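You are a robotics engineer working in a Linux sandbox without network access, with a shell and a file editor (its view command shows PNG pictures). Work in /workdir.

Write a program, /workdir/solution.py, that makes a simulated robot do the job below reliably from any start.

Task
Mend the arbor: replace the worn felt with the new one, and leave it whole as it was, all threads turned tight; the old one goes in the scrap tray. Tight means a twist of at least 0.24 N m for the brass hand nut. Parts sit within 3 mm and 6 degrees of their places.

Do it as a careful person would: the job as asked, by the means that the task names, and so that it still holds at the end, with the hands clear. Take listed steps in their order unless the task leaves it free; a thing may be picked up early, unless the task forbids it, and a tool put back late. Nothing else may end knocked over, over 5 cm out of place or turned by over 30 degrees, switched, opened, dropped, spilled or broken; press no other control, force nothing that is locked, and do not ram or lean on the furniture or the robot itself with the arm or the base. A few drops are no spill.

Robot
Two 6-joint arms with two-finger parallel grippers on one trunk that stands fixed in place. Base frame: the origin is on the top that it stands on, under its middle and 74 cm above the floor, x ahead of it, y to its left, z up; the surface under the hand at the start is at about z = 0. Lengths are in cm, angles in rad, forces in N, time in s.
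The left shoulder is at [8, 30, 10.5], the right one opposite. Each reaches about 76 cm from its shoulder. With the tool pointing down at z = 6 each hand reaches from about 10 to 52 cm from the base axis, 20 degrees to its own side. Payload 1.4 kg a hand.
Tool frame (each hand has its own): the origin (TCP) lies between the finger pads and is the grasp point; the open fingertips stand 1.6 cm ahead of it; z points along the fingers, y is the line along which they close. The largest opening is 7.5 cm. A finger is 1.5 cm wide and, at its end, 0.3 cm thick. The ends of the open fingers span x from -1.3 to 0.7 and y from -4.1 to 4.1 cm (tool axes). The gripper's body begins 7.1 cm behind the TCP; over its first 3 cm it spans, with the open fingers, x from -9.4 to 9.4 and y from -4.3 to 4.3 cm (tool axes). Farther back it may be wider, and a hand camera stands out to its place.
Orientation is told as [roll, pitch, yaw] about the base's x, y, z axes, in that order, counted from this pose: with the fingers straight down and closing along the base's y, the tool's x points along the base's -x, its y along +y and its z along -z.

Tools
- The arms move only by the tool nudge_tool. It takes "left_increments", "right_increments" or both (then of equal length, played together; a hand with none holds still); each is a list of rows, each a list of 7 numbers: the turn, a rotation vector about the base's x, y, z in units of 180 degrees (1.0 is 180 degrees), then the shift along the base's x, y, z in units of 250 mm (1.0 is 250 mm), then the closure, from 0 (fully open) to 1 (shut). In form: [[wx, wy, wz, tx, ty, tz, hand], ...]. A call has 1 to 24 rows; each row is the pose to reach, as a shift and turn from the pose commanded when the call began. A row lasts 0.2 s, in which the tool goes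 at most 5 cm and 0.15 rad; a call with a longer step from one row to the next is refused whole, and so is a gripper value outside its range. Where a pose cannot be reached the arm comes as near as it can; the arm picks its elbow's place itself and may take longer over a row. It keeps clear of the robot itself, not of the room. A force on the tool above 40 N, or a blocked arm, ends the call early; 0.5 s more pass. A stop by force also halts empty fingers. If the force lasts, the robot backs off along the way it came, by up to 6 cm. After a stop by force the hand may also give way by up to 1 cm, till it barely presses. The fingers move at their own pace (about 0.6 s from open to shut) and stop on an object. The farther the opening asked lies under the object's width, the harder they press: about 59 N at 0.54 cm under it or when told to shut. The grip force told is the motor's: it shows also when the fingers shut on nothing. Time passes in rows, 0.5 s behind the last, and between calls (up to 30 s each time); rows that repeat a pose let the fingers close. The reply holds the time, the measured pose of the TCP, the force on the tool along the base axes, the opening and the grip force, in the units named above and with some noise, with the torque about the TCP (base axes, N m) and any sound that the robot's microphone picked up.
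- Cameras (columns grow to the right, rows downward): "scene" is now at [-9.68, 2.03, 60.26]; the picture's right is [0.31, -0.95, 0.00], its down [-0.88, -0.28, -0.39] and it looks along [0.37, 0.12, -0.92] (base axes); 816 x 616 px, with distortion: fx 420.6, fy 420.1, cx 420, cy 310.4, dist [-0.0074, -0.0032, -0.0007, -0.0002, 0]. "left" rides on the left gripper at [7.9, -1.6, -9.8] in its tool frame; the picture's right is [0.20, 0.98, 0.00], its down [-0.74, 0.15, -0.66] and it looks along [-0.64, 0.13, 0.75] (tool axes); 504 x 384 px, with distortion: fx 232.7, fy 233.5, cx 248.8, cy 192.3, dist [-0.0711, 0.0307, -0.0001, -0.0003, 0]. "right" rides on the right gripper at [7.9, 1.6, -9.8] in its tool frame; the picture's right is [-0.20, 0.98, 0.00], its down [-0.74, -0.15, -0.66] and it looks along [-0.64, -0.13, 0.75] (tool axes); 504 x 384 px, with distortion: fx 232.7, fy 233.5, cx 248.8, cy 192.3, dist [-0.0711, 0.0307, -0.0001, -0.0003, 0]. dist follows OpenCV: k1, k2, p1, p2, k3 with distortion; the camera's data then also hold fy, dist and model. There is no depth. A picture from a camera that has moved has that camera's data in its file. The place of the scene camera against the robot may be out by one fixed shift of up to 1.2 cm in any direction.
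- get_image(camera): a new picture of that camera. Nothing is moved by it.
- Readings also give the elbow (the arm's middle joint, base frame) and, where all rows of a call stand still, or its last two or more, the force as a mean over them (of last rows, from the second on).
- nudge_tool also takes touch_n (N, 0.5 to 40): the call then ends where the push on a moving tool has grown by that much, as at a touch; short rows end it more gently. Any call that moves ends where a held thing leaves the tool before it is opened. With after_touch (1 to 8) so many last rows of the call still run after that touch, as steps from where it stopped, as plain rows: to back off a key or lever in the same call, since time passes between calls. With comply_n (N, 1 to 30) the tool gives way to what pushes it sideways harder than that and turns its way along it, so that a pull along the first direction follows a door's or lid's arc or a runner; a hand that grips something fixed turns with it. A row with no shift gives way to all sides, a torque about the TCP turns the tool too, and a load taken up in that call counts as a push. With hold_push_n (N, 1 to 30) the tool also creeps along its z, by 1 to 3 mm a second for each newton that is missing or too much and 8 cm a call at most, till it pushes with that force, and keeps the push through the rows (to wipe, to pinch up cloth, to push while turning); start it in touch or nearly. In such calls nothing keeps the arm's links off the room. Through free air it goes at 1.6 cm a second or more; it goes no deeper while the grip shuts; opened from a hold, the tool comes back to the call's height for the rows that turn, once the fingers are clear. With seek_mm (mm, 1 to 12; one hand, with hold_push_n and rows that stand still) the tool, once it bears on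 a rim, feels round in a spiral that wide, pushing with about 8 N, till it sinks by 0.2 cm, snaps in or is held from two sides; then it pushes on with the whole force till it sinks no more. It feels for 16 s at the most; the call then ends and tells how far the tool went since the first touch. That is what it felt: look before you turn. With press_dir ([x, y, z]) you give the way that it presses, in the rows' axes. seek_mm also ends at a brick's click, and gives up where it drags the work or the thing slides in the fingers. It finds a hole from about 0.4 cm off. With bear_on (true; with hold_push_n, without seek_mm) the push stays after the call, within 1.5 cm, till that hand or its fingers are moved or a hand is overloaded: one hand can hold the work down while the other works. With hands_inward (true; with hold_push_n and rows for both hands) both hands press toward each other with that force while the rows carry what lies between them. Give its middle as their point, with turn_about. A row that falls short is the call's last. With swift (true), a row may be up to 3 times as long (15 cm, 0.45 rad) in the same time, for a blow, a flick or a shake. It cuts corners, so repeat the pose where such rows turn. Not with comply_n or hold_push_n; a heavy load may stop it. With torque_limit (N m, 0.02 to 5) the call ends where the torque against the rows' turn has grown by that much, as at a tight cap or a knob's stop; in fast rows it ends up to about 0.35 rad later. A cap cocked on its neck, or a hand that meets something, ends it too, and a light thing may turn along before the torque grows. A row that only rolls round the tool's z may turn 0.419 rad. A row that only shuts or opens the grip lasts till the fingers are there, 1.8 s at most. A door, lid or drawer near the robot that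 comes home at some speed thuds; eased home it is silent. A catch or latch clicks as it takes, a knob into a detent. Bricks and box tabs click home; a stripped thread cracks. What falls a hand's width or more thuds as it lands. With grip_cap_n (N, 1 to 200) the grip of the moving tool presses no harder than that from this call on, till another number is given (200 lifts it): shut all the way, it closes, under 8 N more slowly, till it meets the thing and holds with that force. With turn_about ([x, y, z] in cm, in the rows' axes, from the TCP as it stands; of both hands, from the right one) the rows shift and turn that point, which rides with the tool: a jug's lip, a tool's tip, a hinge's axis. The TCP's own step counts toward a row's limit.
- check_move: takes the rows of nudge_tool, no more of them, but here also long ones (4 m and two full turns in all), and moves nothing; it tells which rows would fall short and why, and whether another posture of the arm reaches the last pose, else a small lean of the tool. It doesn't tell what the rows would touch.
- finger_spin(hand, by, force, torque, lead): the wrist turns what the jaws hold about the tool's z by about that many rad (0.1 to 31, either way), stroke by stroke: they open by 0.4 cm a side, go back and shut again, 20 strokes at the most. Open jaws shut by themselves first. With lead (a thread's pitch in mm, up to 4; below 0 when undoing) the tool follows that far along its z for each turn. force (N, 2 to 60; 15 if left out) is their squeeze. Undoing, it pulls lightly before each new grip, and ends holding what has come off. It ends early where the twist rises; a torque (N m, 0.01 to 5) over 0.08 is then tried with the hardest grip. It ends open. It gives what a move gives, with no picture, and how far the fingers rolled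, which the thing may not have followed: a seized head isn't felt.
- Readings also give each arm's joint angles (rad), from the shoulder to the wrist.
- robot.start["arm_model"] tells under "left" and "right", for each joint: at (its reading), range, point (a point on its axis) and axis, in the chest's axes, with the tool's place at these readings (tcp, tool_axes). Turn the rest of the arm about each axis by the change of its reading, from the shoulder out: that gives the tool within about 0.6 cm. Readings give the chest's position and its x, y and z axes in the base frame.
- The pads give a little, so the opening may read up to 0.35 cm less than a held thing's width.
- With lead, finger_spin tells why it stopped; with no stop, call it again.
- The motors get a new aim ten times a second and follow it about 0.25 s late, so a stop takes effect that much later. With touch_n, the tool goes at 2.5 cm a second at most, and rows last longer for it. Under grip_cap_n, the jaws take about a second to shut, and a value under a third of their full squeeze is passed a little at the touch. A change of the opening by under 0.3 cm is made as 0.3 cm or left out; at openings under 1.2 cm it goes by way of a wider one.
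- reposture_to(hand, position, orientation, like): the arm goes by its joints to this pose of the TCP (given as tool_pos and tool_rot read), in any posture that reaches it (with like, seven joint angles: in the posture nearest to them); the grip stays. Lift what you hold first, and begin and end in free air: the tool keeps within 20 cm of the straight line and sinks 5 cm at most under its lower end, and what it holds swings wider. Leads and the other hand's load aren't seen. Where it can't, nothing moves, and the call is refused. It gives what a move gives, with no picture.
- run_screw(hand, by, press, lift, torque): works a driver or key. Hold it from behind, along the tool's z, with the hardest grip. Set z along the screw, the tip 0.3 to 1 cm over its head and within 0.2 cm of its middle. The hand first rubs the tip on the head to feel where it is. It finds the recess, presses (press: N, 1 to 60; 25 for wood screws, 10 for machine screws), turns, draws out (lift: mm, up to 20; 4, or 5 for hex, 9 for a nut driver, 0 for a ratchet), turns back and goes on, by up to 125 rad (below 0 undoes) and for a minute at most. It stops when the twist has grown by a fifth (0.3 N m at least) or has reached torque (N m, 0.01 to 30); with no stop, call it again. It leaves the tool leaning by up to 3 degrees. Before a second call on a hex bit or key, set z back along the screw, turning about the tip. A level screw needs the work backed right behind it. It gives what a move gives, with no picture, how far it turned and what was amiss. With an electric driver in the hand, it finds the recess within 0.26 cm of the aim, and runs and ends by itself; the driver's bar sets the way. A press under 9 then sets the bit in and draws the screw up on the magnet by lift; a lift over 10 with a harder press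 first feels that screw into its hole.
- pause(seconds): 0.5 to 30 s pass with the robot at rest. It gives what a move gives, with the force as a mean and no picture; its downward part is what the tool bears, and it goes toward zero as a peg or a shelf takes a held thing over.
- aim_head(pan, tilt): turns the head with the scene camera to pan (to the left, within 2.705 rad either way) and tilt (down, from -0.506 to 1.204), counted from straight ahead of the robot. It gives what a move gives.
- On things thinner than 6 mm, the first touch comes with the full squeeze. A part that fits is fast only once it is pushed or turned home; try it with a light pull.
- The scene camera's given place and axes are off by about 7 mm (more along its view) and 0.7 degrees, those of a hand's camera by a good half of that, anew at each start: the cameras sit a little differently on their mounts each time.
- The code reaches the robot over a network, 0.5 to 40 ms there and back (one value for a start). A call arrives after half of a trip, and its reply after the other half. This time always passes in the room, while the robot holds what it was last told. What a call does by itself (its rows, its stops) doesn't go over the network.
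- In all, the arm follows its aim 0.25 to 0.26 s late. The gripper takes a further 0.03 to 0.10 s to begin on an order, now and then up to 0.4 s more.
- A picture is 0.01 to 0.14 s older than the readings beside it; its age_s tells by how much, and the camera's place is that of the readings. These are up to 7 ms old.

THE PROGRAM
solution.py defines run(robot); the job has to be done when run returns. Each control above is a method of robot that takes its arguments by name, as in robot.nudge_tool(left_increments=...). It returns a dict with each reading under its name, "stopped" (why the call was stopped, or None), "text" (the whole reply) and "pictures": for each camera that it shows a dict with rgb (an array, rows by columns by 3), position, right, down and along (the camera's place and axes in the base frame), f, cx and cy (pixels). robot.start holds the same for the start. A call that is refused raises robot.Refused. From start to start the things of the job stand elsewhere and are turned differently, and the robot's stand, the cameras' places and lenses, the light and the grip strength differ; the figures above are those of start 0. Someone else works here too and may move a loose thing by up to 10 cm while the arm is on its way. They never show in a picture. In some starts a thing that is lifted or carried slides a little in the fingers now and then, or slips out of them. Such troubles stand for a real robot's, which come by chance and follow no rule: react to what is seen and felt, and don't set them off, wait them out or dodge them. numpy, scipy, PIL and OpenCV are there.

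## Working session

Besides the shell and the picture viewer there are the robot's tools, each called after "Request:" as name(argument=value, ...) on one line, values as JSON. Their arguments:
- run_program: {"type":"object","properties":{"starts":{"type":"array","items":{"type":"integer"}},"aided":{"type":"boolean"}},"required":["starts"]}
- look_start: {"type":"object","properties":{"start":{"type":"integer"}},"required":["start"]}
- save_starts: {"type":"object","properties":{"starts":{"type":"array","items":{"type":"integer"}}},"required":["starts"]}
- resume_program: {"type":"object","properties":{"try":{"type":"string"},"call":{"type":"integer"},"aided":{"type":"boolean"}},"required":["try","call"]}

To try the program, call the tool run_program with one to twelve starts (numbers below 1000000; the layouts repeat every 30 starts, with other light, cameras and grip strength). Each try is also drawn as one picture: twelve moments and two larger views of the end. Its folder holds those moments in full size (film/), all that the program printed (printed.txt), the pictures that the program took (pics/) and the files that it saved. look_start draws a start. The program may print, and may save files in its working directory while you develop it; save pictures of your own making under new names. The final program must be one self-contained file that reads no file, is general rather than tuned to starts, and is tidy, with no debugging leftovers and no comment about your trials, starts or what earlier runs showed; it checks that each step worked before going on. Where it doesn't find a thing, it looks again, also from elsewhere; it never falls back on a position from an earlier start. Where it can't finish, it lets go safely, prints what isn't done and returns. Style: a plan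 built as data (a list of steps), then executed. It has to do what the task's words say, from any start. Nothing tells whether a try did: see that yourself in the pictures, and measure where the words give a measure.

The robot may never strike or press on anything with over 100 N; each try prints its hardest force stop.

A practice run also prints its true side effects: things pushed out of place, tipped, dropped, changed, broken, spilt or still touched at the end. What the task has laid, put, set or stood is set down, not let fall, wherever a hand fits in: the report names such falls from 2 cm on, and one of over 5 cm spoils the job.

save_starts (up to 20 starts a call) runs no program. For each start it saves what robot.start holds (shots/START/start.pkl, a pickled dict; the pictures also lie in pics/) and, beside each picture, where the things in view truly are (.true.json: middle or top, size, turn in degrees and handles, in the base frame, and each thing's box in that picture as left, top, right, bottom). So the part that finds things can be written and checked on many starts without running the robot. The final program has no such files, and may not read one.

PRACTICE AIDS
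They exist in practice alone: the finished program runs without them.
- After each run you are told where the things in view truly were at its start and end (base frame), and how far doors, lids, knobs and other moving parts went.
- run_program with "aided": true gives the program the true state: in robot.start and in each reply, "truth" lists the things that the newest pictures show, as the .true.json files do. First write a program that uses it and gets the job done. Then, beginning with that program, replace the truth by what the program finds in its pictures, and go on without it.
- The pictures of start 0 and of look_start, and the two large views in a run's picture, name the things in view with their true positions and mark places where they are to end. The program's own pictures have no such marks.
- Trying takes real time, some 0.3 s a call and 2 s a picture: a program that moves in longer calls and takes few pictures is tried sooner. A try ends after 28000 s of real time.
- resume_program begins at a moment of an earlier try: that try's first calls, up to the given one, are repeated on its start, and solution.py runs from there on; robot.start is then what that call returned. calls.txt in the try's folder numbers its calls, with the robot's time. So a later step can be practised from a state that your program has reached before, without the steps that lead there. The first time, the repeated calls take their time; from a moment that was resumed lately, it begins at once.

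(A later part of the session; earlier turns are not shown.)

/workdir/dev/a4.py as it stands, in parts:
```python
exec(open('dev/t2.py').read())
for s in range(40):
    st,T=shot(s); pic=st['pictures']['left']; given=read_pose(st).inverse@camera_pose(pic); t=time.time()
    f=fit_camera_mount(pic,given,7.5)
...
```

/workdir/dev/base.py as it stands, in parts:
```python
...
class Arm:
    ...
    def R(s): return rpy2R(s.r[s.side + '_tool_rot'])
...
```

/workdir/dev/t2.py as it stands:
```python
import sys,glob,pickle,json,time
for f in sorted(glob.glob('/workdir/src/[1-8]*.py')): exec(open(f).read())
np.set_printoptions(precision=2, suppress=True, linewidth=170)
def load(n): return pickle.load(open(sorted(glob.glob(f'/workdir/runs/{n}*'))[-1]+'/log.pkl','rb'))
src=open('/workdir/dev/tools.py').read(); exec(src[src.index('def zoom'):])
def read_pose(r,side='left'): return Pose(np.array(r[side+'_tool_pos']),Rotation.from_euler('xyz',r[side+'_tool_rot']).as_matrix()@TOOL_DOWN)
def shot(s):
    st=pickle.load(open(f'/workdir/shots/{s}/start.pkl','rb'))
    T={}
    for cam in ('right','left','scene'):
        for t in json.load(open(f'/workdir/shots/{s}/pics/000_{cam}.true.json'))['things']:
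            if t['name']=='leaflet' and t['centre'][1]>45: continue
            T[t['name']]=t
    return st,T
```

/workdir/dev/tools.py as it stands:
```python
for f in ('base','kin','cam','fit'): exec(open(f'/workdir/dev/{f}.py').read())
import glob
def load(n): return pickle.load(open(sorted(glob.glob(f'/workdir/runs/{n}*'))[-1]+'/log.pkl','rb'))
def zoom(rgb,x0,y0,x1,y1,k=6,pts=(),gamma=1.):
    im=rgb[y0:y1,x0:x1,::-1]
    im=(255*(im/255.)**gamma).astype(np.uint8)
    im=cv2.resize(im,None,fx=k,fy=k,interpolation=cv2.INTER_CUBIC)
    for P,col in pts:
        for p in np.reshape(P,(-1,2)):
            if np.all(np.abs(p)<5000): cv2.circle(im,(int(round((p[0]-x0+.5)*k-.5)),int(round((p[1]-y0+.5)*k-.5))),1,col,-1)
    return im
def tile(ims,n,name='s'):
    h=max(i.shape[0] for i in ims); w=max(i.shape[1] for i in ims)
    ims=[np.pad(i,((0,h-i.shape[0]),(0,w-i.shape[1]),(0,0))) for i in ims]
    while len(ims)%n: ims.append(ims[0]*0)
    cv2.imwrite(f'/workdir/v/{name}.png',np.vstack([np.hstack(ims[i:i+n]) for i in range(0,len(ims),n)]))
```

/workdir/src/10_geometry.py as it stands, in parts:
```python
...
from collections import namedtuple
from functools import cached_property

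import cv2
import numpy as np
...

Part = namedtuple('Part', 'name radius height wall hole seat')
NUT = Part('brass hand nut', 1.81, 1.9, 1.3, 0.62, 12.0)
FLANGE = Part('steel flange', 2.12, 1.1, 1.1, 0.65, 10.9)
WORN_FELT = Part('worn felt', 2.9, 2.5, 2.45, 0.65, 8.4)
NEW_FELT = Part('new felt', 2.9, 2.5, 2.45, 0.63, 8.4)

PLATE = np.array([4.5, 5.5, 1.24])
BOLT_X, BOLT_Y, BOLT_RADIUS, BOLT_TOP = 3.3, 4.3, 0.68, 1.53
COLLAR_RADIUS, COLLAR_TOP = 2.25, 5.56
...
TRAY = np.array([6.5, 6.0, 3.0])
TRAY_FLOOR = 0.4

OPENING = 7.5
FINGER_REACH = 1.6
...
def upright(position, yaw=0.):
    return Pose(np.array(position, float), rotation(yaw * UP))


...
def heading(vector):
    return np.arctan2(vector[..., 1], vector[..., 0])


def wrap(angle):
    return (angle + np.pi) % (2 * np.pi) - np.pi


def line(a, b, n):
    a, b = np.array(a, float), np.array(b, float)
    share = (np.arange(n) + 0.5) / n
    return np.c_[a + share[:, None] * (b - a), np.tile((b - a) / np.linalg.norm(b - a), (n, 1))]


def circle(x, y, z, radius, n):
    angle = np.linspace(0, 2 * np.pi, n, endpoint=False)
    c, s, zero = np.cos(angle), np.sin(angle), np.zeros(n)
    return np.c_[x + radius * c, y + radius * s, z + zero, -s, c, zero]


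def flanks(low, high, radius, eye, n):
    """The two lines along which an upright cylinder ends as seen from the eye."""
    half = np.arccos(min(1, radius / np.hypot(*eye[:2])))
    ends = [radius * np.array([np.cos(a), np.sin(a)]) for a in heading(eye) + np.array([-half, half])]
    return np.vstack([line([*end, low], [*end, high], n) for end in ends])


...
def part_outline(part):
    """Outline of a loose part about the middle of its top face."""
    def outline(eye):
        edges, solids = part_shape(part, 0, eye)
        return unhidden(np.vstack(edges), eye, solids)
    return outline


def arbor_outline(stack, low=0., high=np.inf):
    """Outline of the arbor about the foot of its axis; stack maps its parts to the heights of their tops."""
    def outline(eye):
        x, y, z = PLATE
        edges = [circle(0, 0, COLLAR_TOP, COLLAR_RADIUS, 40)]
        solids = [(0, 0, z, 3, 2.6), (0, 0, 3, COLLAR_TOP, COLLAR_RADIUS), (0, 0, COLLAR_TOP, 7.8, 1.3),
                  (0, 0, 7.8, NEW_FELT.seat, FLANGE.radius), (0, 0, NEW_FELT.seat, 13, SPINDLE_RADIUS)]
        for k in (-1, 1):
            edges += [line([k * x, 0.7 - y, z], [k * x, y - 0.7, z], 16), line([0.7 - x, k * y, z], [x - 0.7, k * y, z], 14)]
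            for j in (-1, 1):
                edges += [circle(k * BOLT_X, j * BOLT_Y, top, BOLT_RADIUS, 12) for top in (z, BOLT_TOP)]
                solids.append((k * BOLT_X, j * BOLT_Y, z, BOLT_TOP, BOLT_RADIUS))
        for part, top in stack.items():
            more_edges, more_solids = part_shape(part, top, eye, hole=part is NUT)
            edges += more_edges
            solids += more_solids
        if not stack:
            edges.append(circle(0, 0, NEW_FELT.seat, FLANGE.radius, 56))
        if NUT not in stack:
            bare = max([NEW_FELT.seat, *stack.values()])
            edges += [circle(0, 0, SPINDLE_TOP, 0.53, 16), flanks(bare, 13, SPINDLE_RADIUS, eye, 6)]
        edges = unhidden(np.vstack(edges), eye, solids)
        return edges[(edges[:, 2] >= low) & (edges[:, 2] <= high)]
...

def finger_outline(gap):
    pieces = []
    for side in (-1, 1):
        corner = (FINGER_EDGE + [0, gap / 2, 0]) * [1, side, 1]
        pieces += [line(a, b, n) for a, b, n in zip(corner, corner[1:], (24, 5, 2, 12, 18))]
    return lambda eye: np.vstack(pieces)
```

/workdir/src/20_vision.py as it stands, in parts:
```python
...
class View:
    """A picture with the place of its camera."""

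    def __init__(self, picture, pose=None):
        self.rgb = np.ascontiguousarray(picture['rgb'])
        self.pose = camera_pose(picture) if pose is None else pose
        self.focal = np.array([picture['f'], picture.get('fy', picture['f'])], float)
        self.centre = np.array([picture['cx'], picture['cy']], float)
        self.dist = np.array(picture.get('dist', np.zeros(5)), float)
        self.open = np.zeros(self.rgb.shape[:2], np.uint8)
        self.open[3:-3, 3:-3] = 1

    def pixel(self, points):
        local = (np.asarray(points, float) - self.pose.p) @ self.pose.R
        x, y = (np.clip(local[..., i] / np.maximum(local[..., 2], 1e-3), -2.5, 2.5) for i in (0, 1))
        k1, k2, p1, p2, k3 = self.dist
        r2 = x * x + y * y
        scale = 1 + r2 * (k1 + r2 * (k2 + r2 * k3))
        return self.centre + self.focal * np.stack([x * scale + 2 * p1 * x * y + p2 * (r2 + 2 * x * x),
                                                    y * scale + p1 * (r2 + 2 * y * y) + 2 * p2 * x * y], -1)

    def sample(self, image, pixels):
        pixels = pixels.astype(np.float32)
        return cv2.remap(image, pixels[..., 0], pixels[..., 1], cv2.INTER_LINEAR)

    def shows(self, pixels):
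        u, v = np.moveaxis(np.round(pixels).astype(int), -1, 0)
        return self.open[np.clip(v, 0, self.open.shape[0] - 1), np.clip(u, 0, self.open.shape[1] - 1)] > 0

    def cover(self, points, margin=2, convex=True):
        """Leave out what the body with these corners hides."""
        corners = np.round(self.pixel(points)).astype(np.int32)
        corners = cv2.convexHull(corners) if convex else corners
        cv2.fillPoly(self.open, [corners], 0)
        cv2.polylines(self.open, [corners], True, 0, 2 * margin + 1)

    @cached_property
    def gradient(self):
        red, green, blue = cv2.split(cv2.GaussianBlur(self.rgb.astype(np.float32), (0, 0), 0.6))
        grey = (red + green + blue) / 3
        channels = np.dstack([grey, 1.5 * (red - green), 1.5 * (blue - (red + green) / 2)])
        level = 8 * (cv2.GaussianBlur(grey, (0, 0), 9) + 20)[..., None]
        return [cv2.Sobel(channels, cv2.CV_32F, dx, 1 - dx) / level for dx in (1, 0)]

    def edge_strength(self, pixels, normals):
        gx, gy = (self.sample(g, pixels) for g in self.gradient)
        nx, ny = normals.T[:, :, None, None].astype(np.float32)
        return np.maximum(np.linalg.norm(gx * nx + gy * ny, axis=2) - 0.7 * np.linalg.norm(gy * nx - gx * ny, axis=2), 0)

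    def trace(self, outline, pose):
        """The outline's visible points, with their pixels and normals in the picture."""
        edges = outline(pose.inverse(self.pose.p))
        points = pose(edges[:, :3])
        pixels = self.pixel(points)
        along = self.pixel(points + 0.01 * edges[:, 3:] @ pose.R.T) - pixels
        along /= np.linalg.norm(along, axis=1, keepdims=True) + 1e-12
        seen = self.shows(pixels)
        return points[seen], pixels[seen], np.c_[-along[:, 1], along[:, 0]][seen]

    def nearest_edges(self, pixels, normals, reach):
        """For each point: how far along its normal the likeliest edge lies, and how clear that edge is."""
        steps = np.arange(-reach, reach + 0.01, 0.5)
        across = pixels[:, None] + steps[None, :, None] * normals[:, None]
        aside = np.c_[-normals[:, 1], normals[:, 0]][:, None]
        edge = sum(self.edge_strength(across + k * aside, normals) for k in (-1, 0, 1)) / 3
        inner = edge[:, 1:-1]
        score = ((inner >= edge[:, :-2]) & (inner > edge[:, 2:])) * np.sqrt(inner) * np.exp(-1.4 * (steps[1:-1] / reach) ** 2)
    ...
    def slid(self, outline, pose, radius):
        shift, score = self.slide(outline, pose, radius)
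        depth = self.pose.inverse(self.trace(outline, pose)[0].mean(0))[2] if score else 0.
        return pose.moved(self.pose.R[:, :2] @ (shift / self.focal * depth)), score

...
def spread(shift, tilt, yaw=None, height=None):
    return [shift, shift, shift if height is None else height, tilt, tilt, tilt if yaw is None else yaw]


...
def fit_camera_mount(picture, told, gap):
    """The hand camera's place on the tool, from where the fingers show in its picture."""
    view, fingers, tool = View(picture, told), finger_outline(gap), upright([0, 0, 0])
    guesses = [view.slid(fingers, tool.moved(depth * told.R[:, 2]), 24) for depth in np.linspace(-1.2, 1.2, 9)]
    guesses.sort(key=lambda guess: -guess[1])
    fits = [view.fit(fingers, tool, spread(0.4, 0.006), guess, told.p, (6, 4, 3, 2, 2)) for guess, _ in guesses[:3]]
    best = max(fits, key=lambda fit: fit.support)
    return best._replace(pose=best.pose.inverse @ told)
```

```bash
cd /workdir; python3 - <<'E'
s=open('src/20_vision.py').read()
s=s.replace("        r2 = x * x + y * y\n","        r2 = np.minimum(x * x + y * y, 2.5)\n")
s=s.replace("np.linspace(-1.2, 1.2, 9)","np.linspace(-1.8, 1.8, 13)")
s=s.replace('''    def __init__(self, picture, pose=None):
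        self.rgb = np.ascontiguousarray(picture['rgb'])
''','''    def __init__(self, picture, pose=None, mat=None):
        self.rgb, self.mat = np.ascontiguousarray(picture['rgb']), mat
''')
s=s.replace('''    @cached_property
    def gradient(self):''','''    @cached_property
    def tint(self):
        """Log brightness, red against green, and blue against green."""
        red, green, blue = cv2.split(np.log(cv2.GaussianBlur(self.rgb.astype(np.float32), (0, 0), 0.7) + 4))
        return np.dstack([(red + green + blue) / 3, red - green, blue - green])

    def commonest_tint(self, points):
        pixels = self.pixel(points)
        tints = self.sample(self.tint, pixels[self.shows(pixels)][:, None])[:, 0]
        alike = np.abs(tints[::7, None, 1:] - tints[:, 1:]).max(2) < 0.03
        return np.median(tints[alike[alike.sum(1).argmax()]], 0)

    def likeness(self, colour):
        return np.exp(-0.5 * (((self.tint - self.mat - colour.tint) / colour.tolerance) ** 4).sum(2)).astype(np.float32)

    def share(self, likeness, points):
        """The mean likeness over each row of points, of which half at least should be in sight."""
        pixels = self.pixel(points)
        seen = self.shows(pixels)
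        return (self.sample(likeness, pixels) * seen).sum(1) / np.maximum(seen.sum(1), points.shape[1] / 2)

    @cached_property
    def gradient(self):''')
open('src/20_vision.py','w').write(s)
s=open('src/10_geometry.py').read()
s=s.replace('''Part = namedtuple('Part', 'name radius height wall hole seat')
NUT = Part('brass hand nut', 1.81, 1.9, 1.3, 0.62, 12.0)
FLANGE = Part('steel flange', 2.12, 1.1, 1.1, 0.65, 10.9)
WORN_FELT = Part('worn felt', 2.9, 2.5, 2.45, 0.65, 8.4)
NEW_FELT = Part('new felt', 2.9, 2.5, 2.45, 0.63, 8.4)
''','''Colour = namedtuple('Colour', 'tint tolerance')  # as View.tint gives it, less the mat's
MAT = Colour((-0.1, 0., 0.), (0.6, 0.07, 0.09))
BRASS = Colour((0., 0.38, -0.58), (0.8, 0.2, 0.28))
STEEL = Colour((0.25, 0.15, 0.13), (0.7, 0.09, 0.12))
SOOT = Colour((-0.7, 0.2, 0.), (0.5, 0.14, 0.15))
CREAM = Colour((0.8, 0.21, -0.01), (0.5, 0.1, 0.11))
PAPER = Colour((0.7, 0.18, 0.06), (0.45, 0.08, 0.08))
ORANGE = Colour((0., 0.85, -0.62), (0.8, 0.3, 0.35))
BLUE = Colour((-0.2, -0.04, 0.21), (0.6, 0.1, 0.11))

Part = namedtuple('Part', 'name colour radius height wall hole seat')
NUT = Part('brass hand nut', BRASS, 1.81, 1.9, 1.3, 0.62, 12.0)
FLANGE = Part('steel flange', STEEL, 2.12, 1.1, 1.1, 0.65, 10.9)
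WORN_FELT = Part('worn felt', SOOT, 2.9, 2.5, 2.45, 0.65, 8.4)
NEW_FELT = Part('new felt', CREAM, 2.9, 2.5, 2.45, 0.63, 8.4)
''')
s=s.replace("TRAY_FLOOR = 0.4\n","TRAY_FLOOR = 0.4\nLEAFLET_HALF_WIDTH, LEAFLET_LENGTH, LEAFLET_LEAN = 21., 29.7, 0.47\n")
s=s.replace('''def flanks(''','''def rectangle(x, y, z, n, corner=0.):
    sides = [line([k * x, corner - y, z], [k * x, y - corner, z], n) for k in (-1, 1)]
    return np.vstack(sides + [line([corner - x, k * y, z], [x - corner, k * y, z], n) for k in (-1, 1)])


def grid(xs, ys, step, z=0.):
    x, y = np.meshgrid(np.arange(xs[0], xs[1] + 1e-6, step), np.arange(ys[0], ys[1] + 1e-6, step))
    return np.c_[x.ravel(), y.ravel(), np.full(x.size, z)]


def flanks(''')
s=s.replace("edges = [circle(0, 0, COLLAR_TOP, COLLAR_RADIUS, 40)]","edges = [circle(0, 0, COLLAR_TOP, COLLAR_RADIUS, 40), rectangle(x, y, z, 15, 0.7)]")
s=s.replace('''        for k in (-1, 1):
            edges += [line([k * x, 0.7 - y, z], [k * x, y - 0.7, z], 16), line([0.7 - x, k * y, z], [x - 0.7, k * y, z], 14)]
            for j in (-1, 1):
                edges += [circle(k * BOLT_X, j * BOLT_Y, top, BOLT_RADIUS, 12) for top in (z, BOLT_TOP)]
                solids.append((k * BOLT_X, j * BOLT_Y, z, BOLT_TOP, BOLT_RADIUS))
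''','''        for bolt in product((-BOLT_X, BOLT_X), (-BOLT_Y, BOLT_Y)):
            edges += [circle(*bolt, top, BOLT_RADIUS, 12) for top in (z, BOLT_TOP)]
            solids.append((*bolt, z, BOLT_TOP, BOLT_RADIUS))
''')
s=s.replace("from functools import cached_property\n","from functools import cached_property\nfrom itertools import product\n")
s=s.replace('''def finger_outline(''','''def tray_outline(eye):
    return rectangle(*TRAY, 24, 1.2)


def on_leaflet(across, up):
    """A point of the leaflet's face, from the middle of its foot; the leaflet leans back along x."""
    return [up * np.sin(LEAFLET_LEAN), across, up * np.cos(LEAFLET_LEAN)]


def leaflet_corners(margin=0.):
    half, low, high = LEAFLET_HALF_WIDTH + margin, -margin, LEAFLET_LENGTH + margin
    return np.array([on_leaflet(*corner) for corner in ((-half, low), (half, low), (half, high), (-half, high))])


def leaflet_border(margin=0., n=30):
    corners = leaflet_corners(margin)
    return np.vstack([line(a, b, n) for a, b in zip(corners, np.roll(corners, 1, 0))])


def finger_outline(''')
open('src/10_geometry.py','w').write(s)
E
cat > src/25_find.py <<'E'


Looks = namedtuple('Looks', 'colour inside outside outline yaws step')
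BENCH = (-4., 42.), (-24., 41.)


def looks_of(part):
    face = np.vstack([circle(0, 0, 0, radius, 12) for radius in (part.hole + 0.35, part.radius - 0.3)])
    around = np.vstack([circle(0, 0, -part.wall / 2, part.radius + 0.5 + part.wall / 4, 20), circle(0, 0, 0, 0.15, 6)])
    return Looks(part.colour, face, around, part_outline(part), [0.], 0.35)


def arbor_looks(stack):
    x, y, z = PLATE
    return Looks(BLUE, rectangle(x - 0.6, y - 0.6, z, 6), rectangle(x + 1, y + 1, z / 2, 6), arbor_outline(stack),
                 np.radians(np.arange(-90, 90, 10)), 0.6)


TRAY_LOOKS = Looks(ORANGE, rectangle(*(TRAY - [0.6, 0.6, 0]), 8, 0.5), rectangle(*(TRAY + [0.8, 0.8, 0]), 8), tray_outline,
                   np.radians(np.arange(-90, 90, 10)), 0.6)
LEAFLET_LOOKS = Looks(PAPER, leaflet_border(-1., 10), leaflet_border(1.2, 10), lambda eye: leaflet_border(),
                      np.radians(np.arange(-60, 61, 4)), 1.)


def find(view, looks, area, height=0., least=0.5):
    """The likeliest level place of a thing in this area of the bench, or None."""
    places, likeness = grid(*area, looks.step, height), view.likeness(looks.colour)
    scores = np.array([view.share(likeness, places[:, None] + upright([0, 0, 0], yaw)(looks.inside[:, :3]))
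                       - view.share(likeness, places[:, None] + upright([0, 0, 0], yaw)(looks.outside[:, :3])) for yaw in looks.yaws])
    found = []
    for _ in range(4):
        turn, spot = np.unravel_index(scores.argmax(), scores.shape)
        if scores[turn, spot] < 0.25:
            break
        guess = upright(places[spot], looks.yaws[turn])
        loose = spread(2 * looks.step, 0.01, 0.15, 0.3)
        fit = view.fit(looks.outline, guess, loose, view.slid(looks.outline, guess, 8)[0], reaches=(5, 4, 3, 2, 2))
        found.append((fit.support + scores[turn, spot], fit, scores[turn, spot]))
        scores[:, np.linalg.norm(places - places[spot], axis=1) < 2.5] = 0
    return sorted(found, key=lambda f: -f[0])
E
cat > dev/a5.py <<'E'
exec(open('dev/t2.py').read())
stack={WORN_FELT:10.9,FLANGE:12.,NUT:13.9}
for s in range(40):
    st,T=shot(s); v=View(st['pictures']['scene']); t=time.time()
    v.mat=v.commonest_tint(grid((0,28),(-20,28),.7))
    A=find(v,arbor_looks(stack),BENCH); off=A[0][1].pose.p-[19,7,0]
    def rep(F,p,yaw=0): return '%s %3.0f s%.2f c%.2f |%.2f'%(np.round((F[0][1].pose.p-off-p)[:2],1),np.degrees(wrap(heading(F[0][1].pose.R[:,0])-yaw)),F[0][1].support,F[0][2],F[1][1].support if len(F)>1 else 0) if F else 'NONE'
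    l=T['leaflet']; yaw=np.radians(l['yaw']+90); foot=upright([*l['centre'][:2],0],yaw)([-9.65,0,0])
    print(s,rep(A,[19,7,0]),'T',rep(find(v,TRAY_LOOKS,BENCH),[15,-10,0]),'L',rep(find(v,LEAFLET_LOOKS,((10,50),(-24,41))),foot,yaw),'F',rep(find(v,looks_of(NEW_FELT),BENCH,2.5),T['new felt']['centre']),round(time.time()-t,1))
E
python3 dev/a5.py
```

```text
0 [0. 0.]   0 s0.92 c0.70 |0.29 T [0.2 0.1]  -0 s0.75 c0.79 |0.66 L [0.9 0.2]  -1 s0.74 c0.64 |0.31 F [-0.1  0. ]  -0 s0.97 c1.00 |0.25 2.2
1 [0. 0.]   0 s0.84 c0.71 |0.28 T [-0.3  0.5]  -0 s0.96 c0.79 |0.75 L [-0.3 -0.3]   0 s0.77 c0.55 |0.67 F [-0.3 -0.3]   0 s0.94 c0.98 |0.27 2.2
2 [0. 0.]  -0 s0.95 c0.72 |0.70 T [ 0.5 -0.3]  -0 s1.00 c0.80 |0.77 L [ 1.  -0.1]   1 s0.68 c0.54 |0.47 F [0.1 0.1]  -0 s0.99 c0.99 |0.38 2.3
3 [0. 0.]   0 s0.89 c0.71 |0.67 T [-0.2  0.2]   0 s0.96 c0.91 |0.80 L [0.4 0.4]  -2 s0.53 c0.59 |0.48 F [-0.1 -0. ]  -0 s0.95 c1.00 |0.28 2.3
4 [0. 0.]  -0 s0.87 c0.77 |0.29 T [0.  0.4]  -0 s0.75 c0.89 |0.73 L [0.3 0.1]  -2 s0.77 c0.64 |0.28 F [-0.1 -0.3]   0 s0.94 c1.00 |0.43 2.3
5 [0. 0.]  -0 s0.91 c0.69 |0.36 T [0.2 0.1]  -0 s0.75 c0.87 |0.71 L [ 0.2 -0.1]  -0 s0.70 c0.59 |0.27 F [0.1 0. ]   0 s0.99 c0.98 |0.36 2.4
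6 [0. 0.]  -0 s0.89 c0.71 |0.69 T [-0.5  0.3]  -0 s0.96 c0.92 |0.77 L [ 0.6 -0.1]  -1 s0.70 c0.55 |0.28 F [ 0.1 -0.1]  -0 s0.95 c0.98 |0.22 2.2
7 [0. 0.]  -0 s0.91 c0.68 |0.39 T [0.1 0.3]  -0 s0.75 c0.90 |0.70 L [-0.5  0.1]  -0 s0.75 c0.64 |0.58 F [-0.3  0. ]   0 s0.89 c0.94 |0.28 2.2
8 [0. 0.]  -0 s0.88 c0.69 |0.65 T [ 0.1 -0. ]  -0 s0.77 c0.91 |0.73 L [0.8 0.1]  -0 s0.74 c0.57 |0.78 F [-0.   0.1]   0 s0.92 c0.99 |0.32 2.2
9 [0. 0.]  -0 s0.89 c0.71 |0.31 T [-0.4  0.2]  -0 s0.96 c0.83 |0.74 L [-0.5 -0. ]   0 s0.74 c0.44 |0.31 F [-0.2 -0.2]  -0 s0.97 c0.96 |0.34 2.1
10 [0. 0.]   0 s0.91 c0.74 |0.24 T [-0.3  0.2]   0 s0.96 c0.90 |0.79 L [ 0.8 -0.1]   1 s0.68 c0.69 |0.52 F [-0.1 -0.1]  -0 s0.94 c0.96 |0.28 2.2
11 [0. 0.]  -0 s0.90 c0.72 |0.30 T [-0.3  0.4]  -0 s0.96 c0.88 |0.66 L [-0.4  0.3]  -0 s0.75 c0.45 |0.39 F [-0.2 -0.3]  -0 s0.94 c0.95 |0.30 2.3
12 [0. 0.]   0 s0.92 c0.73 |0.25 T [-0.1  0.2]   0 s0.96 c0.89 |0.73 L [-0.6  0.4]  -0 s0.78 c0.56 |0.38 F [-0.3  0.1]  -0 s0.97 c0.98 |0.31 2.3
13 [0. 0.]  -0 s0.92 c0.72 |0.28 T [-0.4  0.2]  -0 s0.96 c0.73 |0.80 L [0.3 0.1]  -3 s0.78 c0.61 |0.55 F [-0.1  0. ]  -0 s0.94 c0.99 |0.50 2.2
14 [0. 0.]  -0 s0.90 c0.73 |0.30 T [0.1 0.2]  -0 s0.75 c0.86 |0.82 L [0.9 0.1]   1 s0.65 c0.79 |0.44 F [-0.1 -0.1]   0 s0.96 c1.00 |0.28 2.2
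15 [0. 0.]  -0 s0.90 c0.76 |0.32 T [-0.3  0.3]   0 s0.96 c0.78 |0.74 L [-0.4  0.1]  -0 s0.81 c0.48 |0.40 F [-0.1 -0.2]   0 s0.97 c0.98 |0.34 2.2
16 [0. 0.]  -0 s0.94 c0.70 |0.36 T [-0.3  0.3]  -0 s0.96 c0.81 |0.71 L [-0.7  0.4]  -0 s0.68 c0.42 |0.34 F [-0.2 -0.2]   0 s0.97 c1.00 |0.33 2.3
17 [0. 0.]   0 s0.88 c0.68 |0.29 T [-0.4  0.3]   0 s0.96 c0.91 |0.73 L [ 0.3 -0.1]   2 s0.71 c0.65 |0.78 F [-0.3 -0.2]  -0 s0.94 c0.96 |0.35 2.2
18 [0. 0.]  -0 s0.91 c0.71 |0.27 T [-0.5  0.4]  -0 s0.96 c0.90 |0.71 L [0.  0.1]  -1 s0.84 c0.78 |0.35 F [-0.1 -0.2]  -0 s0.96 c0.98 |0.30 2.3
19 [0. 0.]  -1 s0.89 c0.74 |0.24 T [-0.5  0.3]  -0 s0.97 c0.90 |0.72 L [ 0.3 -0.2]   2 s0.77 c0.71 |0.48 F [-0.1  0.1]   0 s0.92 c1.00 |0.32 2.2
20 [0. 0.]  -1 s0.88 c0.68 |0.34 T [ 0.3 -0.4]  -1 s0.97 c0.77 |0.72 L [ 1.  -0.5]  -1 s0.62 c0.60 |0.32 F [0.2 0.3]   0 s0.77 c1.00 |0.36 2.2
21 [0. 0.]   1 s0.90 c0.69 |0.32 T [ 0.6 -0.6]   1 s1.00 c0.80 |0.93 L [1.1 0.9]   1 s0.75 c0.63 |0.51 F [0. 0.]   0 s0.93 c1.00 |0.37 2.2
22 [0. 0.]   0 s0.92 c0.71 |0.31 T [-0.3  0.1]   0 s0.96 c0.91 |0.74 L [ 1.3 -0.2]   4 s0.67 c0.48 |0.63 F [-0.1 -0. ]  -0 s0.95 c1.00 |0.40 2.1
23 [0. 0.]  -0 s0.88 c0.73 |0.27 T [-0.3  0.4]  -0 s0.96 c0.82 |0.64 L [-0.4 -0.3]  -0 s0.72 c0.72 |0.61 F [-0.5 -0.4]  -0 s0.92 c0.99 |0.37 2.1
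24 [0. 0.]   1 s0.90 c0.73 |0.42 T [-0.1  0.2]   1 s0.96 c0.79 |0.75 L [-0.5  0.7]   0 s0.69 c0.62 |0.57 F [-0.4 -0.1]   0 s1.00 c0.99 |0.26 2.1
25 [0. 0.]   1 s0.92 c0.73 |0.29 T [-0.4  0.3]   0 s0.96 c0.84 |0.73 L [0.6 0.2]  -1 s0.79 c0.63 |0.59 F [-0.3 -0.1]  -0 s0.92 c0.93 |0.50 2.1
26 [0. 0.]  -0 s0.89 c0.74 |0.28 T [0.2 0.2]   0 s0.75 c0.93 |0.91 L [0.3 0.2]  -1 s0.71 c0.65 |0.43 F [-0.  -0.1]   0 s0.96 c0.99 |0.52 2.2
27 [0. 0.]  -0 s0.89 c0.67 |0.33 T [0.  0.1]  -0 s0.75 c0.80 |0.84 L [ 0.4 -0.1]  -1 s0.75 c0.58 |0.30 F [-0. -0.]  -0 s0.96 c1.00 |0.30 2.1
28 [0. 0.]  -1 s0.92 c0.70 |0.28 T [-0.8 -0.4] -91 s0.67 c0.80 |0.73 L [ 0.2 -0.1]  -1 s0.68 c0.60 |0.49 F [0.2 0.1]  -0 s0.95 c1.00 |0.41 2.1
29 [0. 0.]  -0 s0.91 c0.72 |0.28 T [0.2 0.3]   0 s0.75 c0.91 |0.66 L [-0.5  0.2]  -0 s0.75 c0.53 |0.40 F [-0.  -0.1]  -0 s0.96 c1.00 |0.29 2.1
30 [0. 0.]  -0 s0.90 c0.70 |0.33 T [-0.4  0.4]  -0 s0.96 c0.82 |0.82 L [-0.  -0.2]   2 s0.69 c0.53 |0.55 F [-0.2 -0.3]   0 s0.94 c0.98 |0.24 2.1
31 [0. 0.]  -1 s0.94 c0.70 |0.37 T [-0.4 -1.6]   0 s0.83 c0.43 |0.41 L [ 0.1 -0.3]  -1 s0.74 c0.60 |0.49 F [0.4 0.2]   0 s0.97 c0.98 |0.39 2.2
32 [0. 0.]  -1 s0.93 c0.69 |0.33 T [-0.8  0.3] -91 s0.67 c0.85 |0.66 L [ 0.3 -0.3]  -1 s0.80 c0.79 |0.32 F [0.3 0. ]  -0 s0.99 c1.00 |0.26 2.2
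33 [0. 0.]  -0 s0.88 c0.69 |0.33 T [-0.2  0.3]  -0 s0.96 c0.85 |0.71 L [0.3 0.5]  -3 s0.78 c0.55 |0.52 F [-0.1 -0.1]  -0 s0.95 c1.00 |0.30 2.2
34 [0. 0.]   0 s0.89 c0.70 |0.30 T [ 0.2 -0.1]  -0 s0.75 c0.85 |0.76 L [ 0.3 -0.1]   0 s0.78 c0.71 |0.59 F [-0.1 -0. ]   0 s0.95 c0.99 |0.33 2.2
35 [0. 0.]  -1 s0.91 c0.71 |0.28 T [-0.5  0.2]  -1 s0.96 c0.90 |0.70 L [0.2 0.1]  -2 s0.68 c0.57 |0.32 F [ 0.  -0.1]   0 s1.00 c0.95 |0.39 2.2
36 [0. 0.]   0 s0.91 c0.70 |0.25 T [-0.2  0.3]   0 s0.96 c0.79 |0.72 L [-0.6 -0.4]   0 s0.64 c0.56 |0.44 F [-0.3 -0.2]   0 s0.96 c0.96 |0.25 2.2
37 [0. 0.]   1 s0.91 c0.74 |0.27 T [ 0.6 -0.4]   1 s0.99 c0.89 |0.65 L [ 1.8 -0.1]   2 s0.65 c0.48 |0.35 F [0.3 0.1]   0 s0.91 c0.93 |0.30 2.2
38 [0. 0.]   0 s0.89 c0.72 |0.27 T [-0.3  0.4]   0 s0.96 c0.86 |0.72 L [-0.2 -0.3]  -0 s0.69 c0.53 |0.53 F [-0.3 -0.2]  -0 s0.93 c0.99 |0.35 2.3
39 [0. 0.]   1 s0.91 c0.75 |0.30 T [-0.   0.3]   1 s0.96 c0.85 |0.66 L [-0.7  0.3]   1 s0.66 c0.41 |0.47 F [-0.6 -0.3]  -0 s0.99 c0.97 |0.34 2.2
```

```bash
cd /workdir; df -h . | tail -1; du -sh runs; cat runs/009_start3/calls.txt | head -8 | cut -c1-250; ls runs/009_start3/pics | head -5; python3 - <<'E'
exec(open('dev/t2.py').read())
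L=load('009_start3')
for t,r in L:
    if t=='check': print({k:v for k,v in r.items() if k!='truth'})
r=[r for t,r in L if t=='arbor'][0]; print(r.keys(), r['text'])
print(L[1][1]['text'])
L=load('007')
for t,r in L:
    if t in('over','low') and 'left_moment' in r: print(t,r['stopped'],[l for l in r['text'].split('\n') if not l.startswith(('right','left_','chest','head','t:'))],[k for k in r if not k.startswith(('right','left_','chest','head'))])
E
```

```text
/dev/vda        252G  1.9G   80G   3% /
271M	runs
1 1.0 s nudge_tool
2 2.7 s nudge_tool
3 4.2 s nudge_tool
4 4.3 s get_image
5 6.4 s nudge_tool
6 6.4 s get_image
7 8.6 s nudge_tool
8 8.6 s get_image
000_left.json
000_left.png
000_right.json
000_right.png
000_scene.json
{'stopped': None, 'text': 'left hand would fall short: row 1, 2 (row 1: joint 4 at its end (1 is at the shoulder); short by 1.2 cm and 0.0 rad; no clear posture reaches the last pose from here; it does with the tool turned by [0.14, 0.506, 0.0] rad about the base axes)', 'left hand would fall short': 'row 1, 2 (row 1: joint 4 at its end (1 is at the shoulder); short by 1.2 cm and 0.0 rad; no clear posture reaches the last pose from here; it does with the tool turned by [0.14, 0.506, 0.0] rad about the base axes)', 'pictures': {}}
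{'stopped': None, 'text': 'every row is in reach', 'every row is in reach': '', 'pictures': {}}
dict_keys(['stopped', 'text', 'taken', 'truth', 'pictures', 'reading']) taken
t: 1.0
left_tool_pos: [26.22, 29.96, 15.03]
left_tool_rot: [-0.002, -0.003, 0.002]
left_force: [1.6, -1.1, 2.0]
left_moment: [-0.03, -0.02, 0.03]
left_finger_gap: 7.5
left_gripper_force: 0.1
left_joint angles: [0.0, -0.098, 0.0, 1.817, 1.419, 1.569, 0.002]
left_elbow: [5.4, 29.98, 36.8]
right_tool_pos: [39.81, -29.71, 12.03]
right_tool_rot: [0.003, 0.028, 0.002]
right_force: [0.1, 0.0, 0.4]
right_moment: [-0.01, -0.06, 0.04]
right_finger_gap: 7.5
right_gripper_force: 0.1
right_joint angles: [0.007, 0.459, 0.0, 1.281, 1.429, 1.567, 0.005]
right_elbow: [19.69, -29.91, 34.21]
left joints allow a turn about the tool's z of: [2.094, -2.094]
chest position: [-0.01, -0.0, 10.49]
chest axes: [[1.0, 0.0, 0.0], [0.0, 1.0, 0.0], [0.0, 0.0, 1.0]]
head pan, tilt: [0.157, 1.15]
over None ["left joints allow a turn about the tool's z of: [0.0, 0.0]"] ['stopped', 'text', 't', "left joints allow a turn about the tool's z of", 'truth', 'pictures']
low None ["left hand out of reach, approached as far as the arm can: row 4 (row 4: the arm would meet the robot's body; short by 1.8 cm and 0.0 rad)", "left joints allow a turn about the tool's z of: [2.094, -2.269]"] ['stopped', 'text', 't', 'left hand out of reach, approached as far as the arm can', "left joints allow a turn about the tool's z of", 'truth', 'pictures']
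low None ["left joints allow a turn about the tool's z of: [2.094, -2.094]"] ['stopped', 'text', 't', "left joints allow a turn about the tool's z of", 'truth', 'pictures']
over stopped in row 6 (left hand): the held thing left the tool; the commanded pose is now the measured one ["left joints allow a turn about the tool's z of: [1.571, -1.571]", 'heard: thud', 'stopped in row 6 (left hand): the held thing left the tool; the commanded pose is now the measured one'] ['stopped', 'text', 't', "left joints allow a turn about the tool's z of", 'heard', 'stopped in row 6 (left hand)', 'truth', 'pictures']
low None ["left hand out of reach, approached as far as the arm can: row 5 (row 5: the arm would meet the robot's body; short by 1.3 cm and 0.0 rad)", "left joints allow a turn about the tool's z of: [0.0, -2.269]"] ['stopped', 'text', 't', 'left hand out of reach, approached as far as the arm can', "left joints allow a turn about the tool's z of", 'truth', 'pictures']
low None ["left joints allow a turn about the tool's z of: [2.094, -2.094]"] ['stopped', 'text', 't', "left joints allow a turn about the tool's z of", 'truth', 'pictures']
over None ["left joints allow a turn about the tool's z of: [2.094, -2.094]"] ['stopped', 'text', 't', "left joints allow a turn about the tool's z of", 'truth', 'pictures']
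low None ["left joints allow a turn about the tool's z of: [2.094, -2.094]"] ['stopped', 'text', 't', "left joints allow a turn about the tool's z of", 'truth', 'pictures']
low None ["left joints allow a turn about the tool's z of: [2.094, -2.094]"] ['stopped', 'text', 't', "left joints allow a turn about the tool's z of", 'truth', 'pictures']
low None ["left joints allow a turn about the tool's z of: [2.094, -2.269]"] ['stopped', 'text', 't', "left joints allow a turn about the tool's z of", 'truth', 'pictures']
low None ["left joints allow a turn about the tool's z of: [2.094, -2.269]"] ['stopped', 'text', 't', "left joints allow a turn about the tool's z of", 'truth', 'pictures']
```

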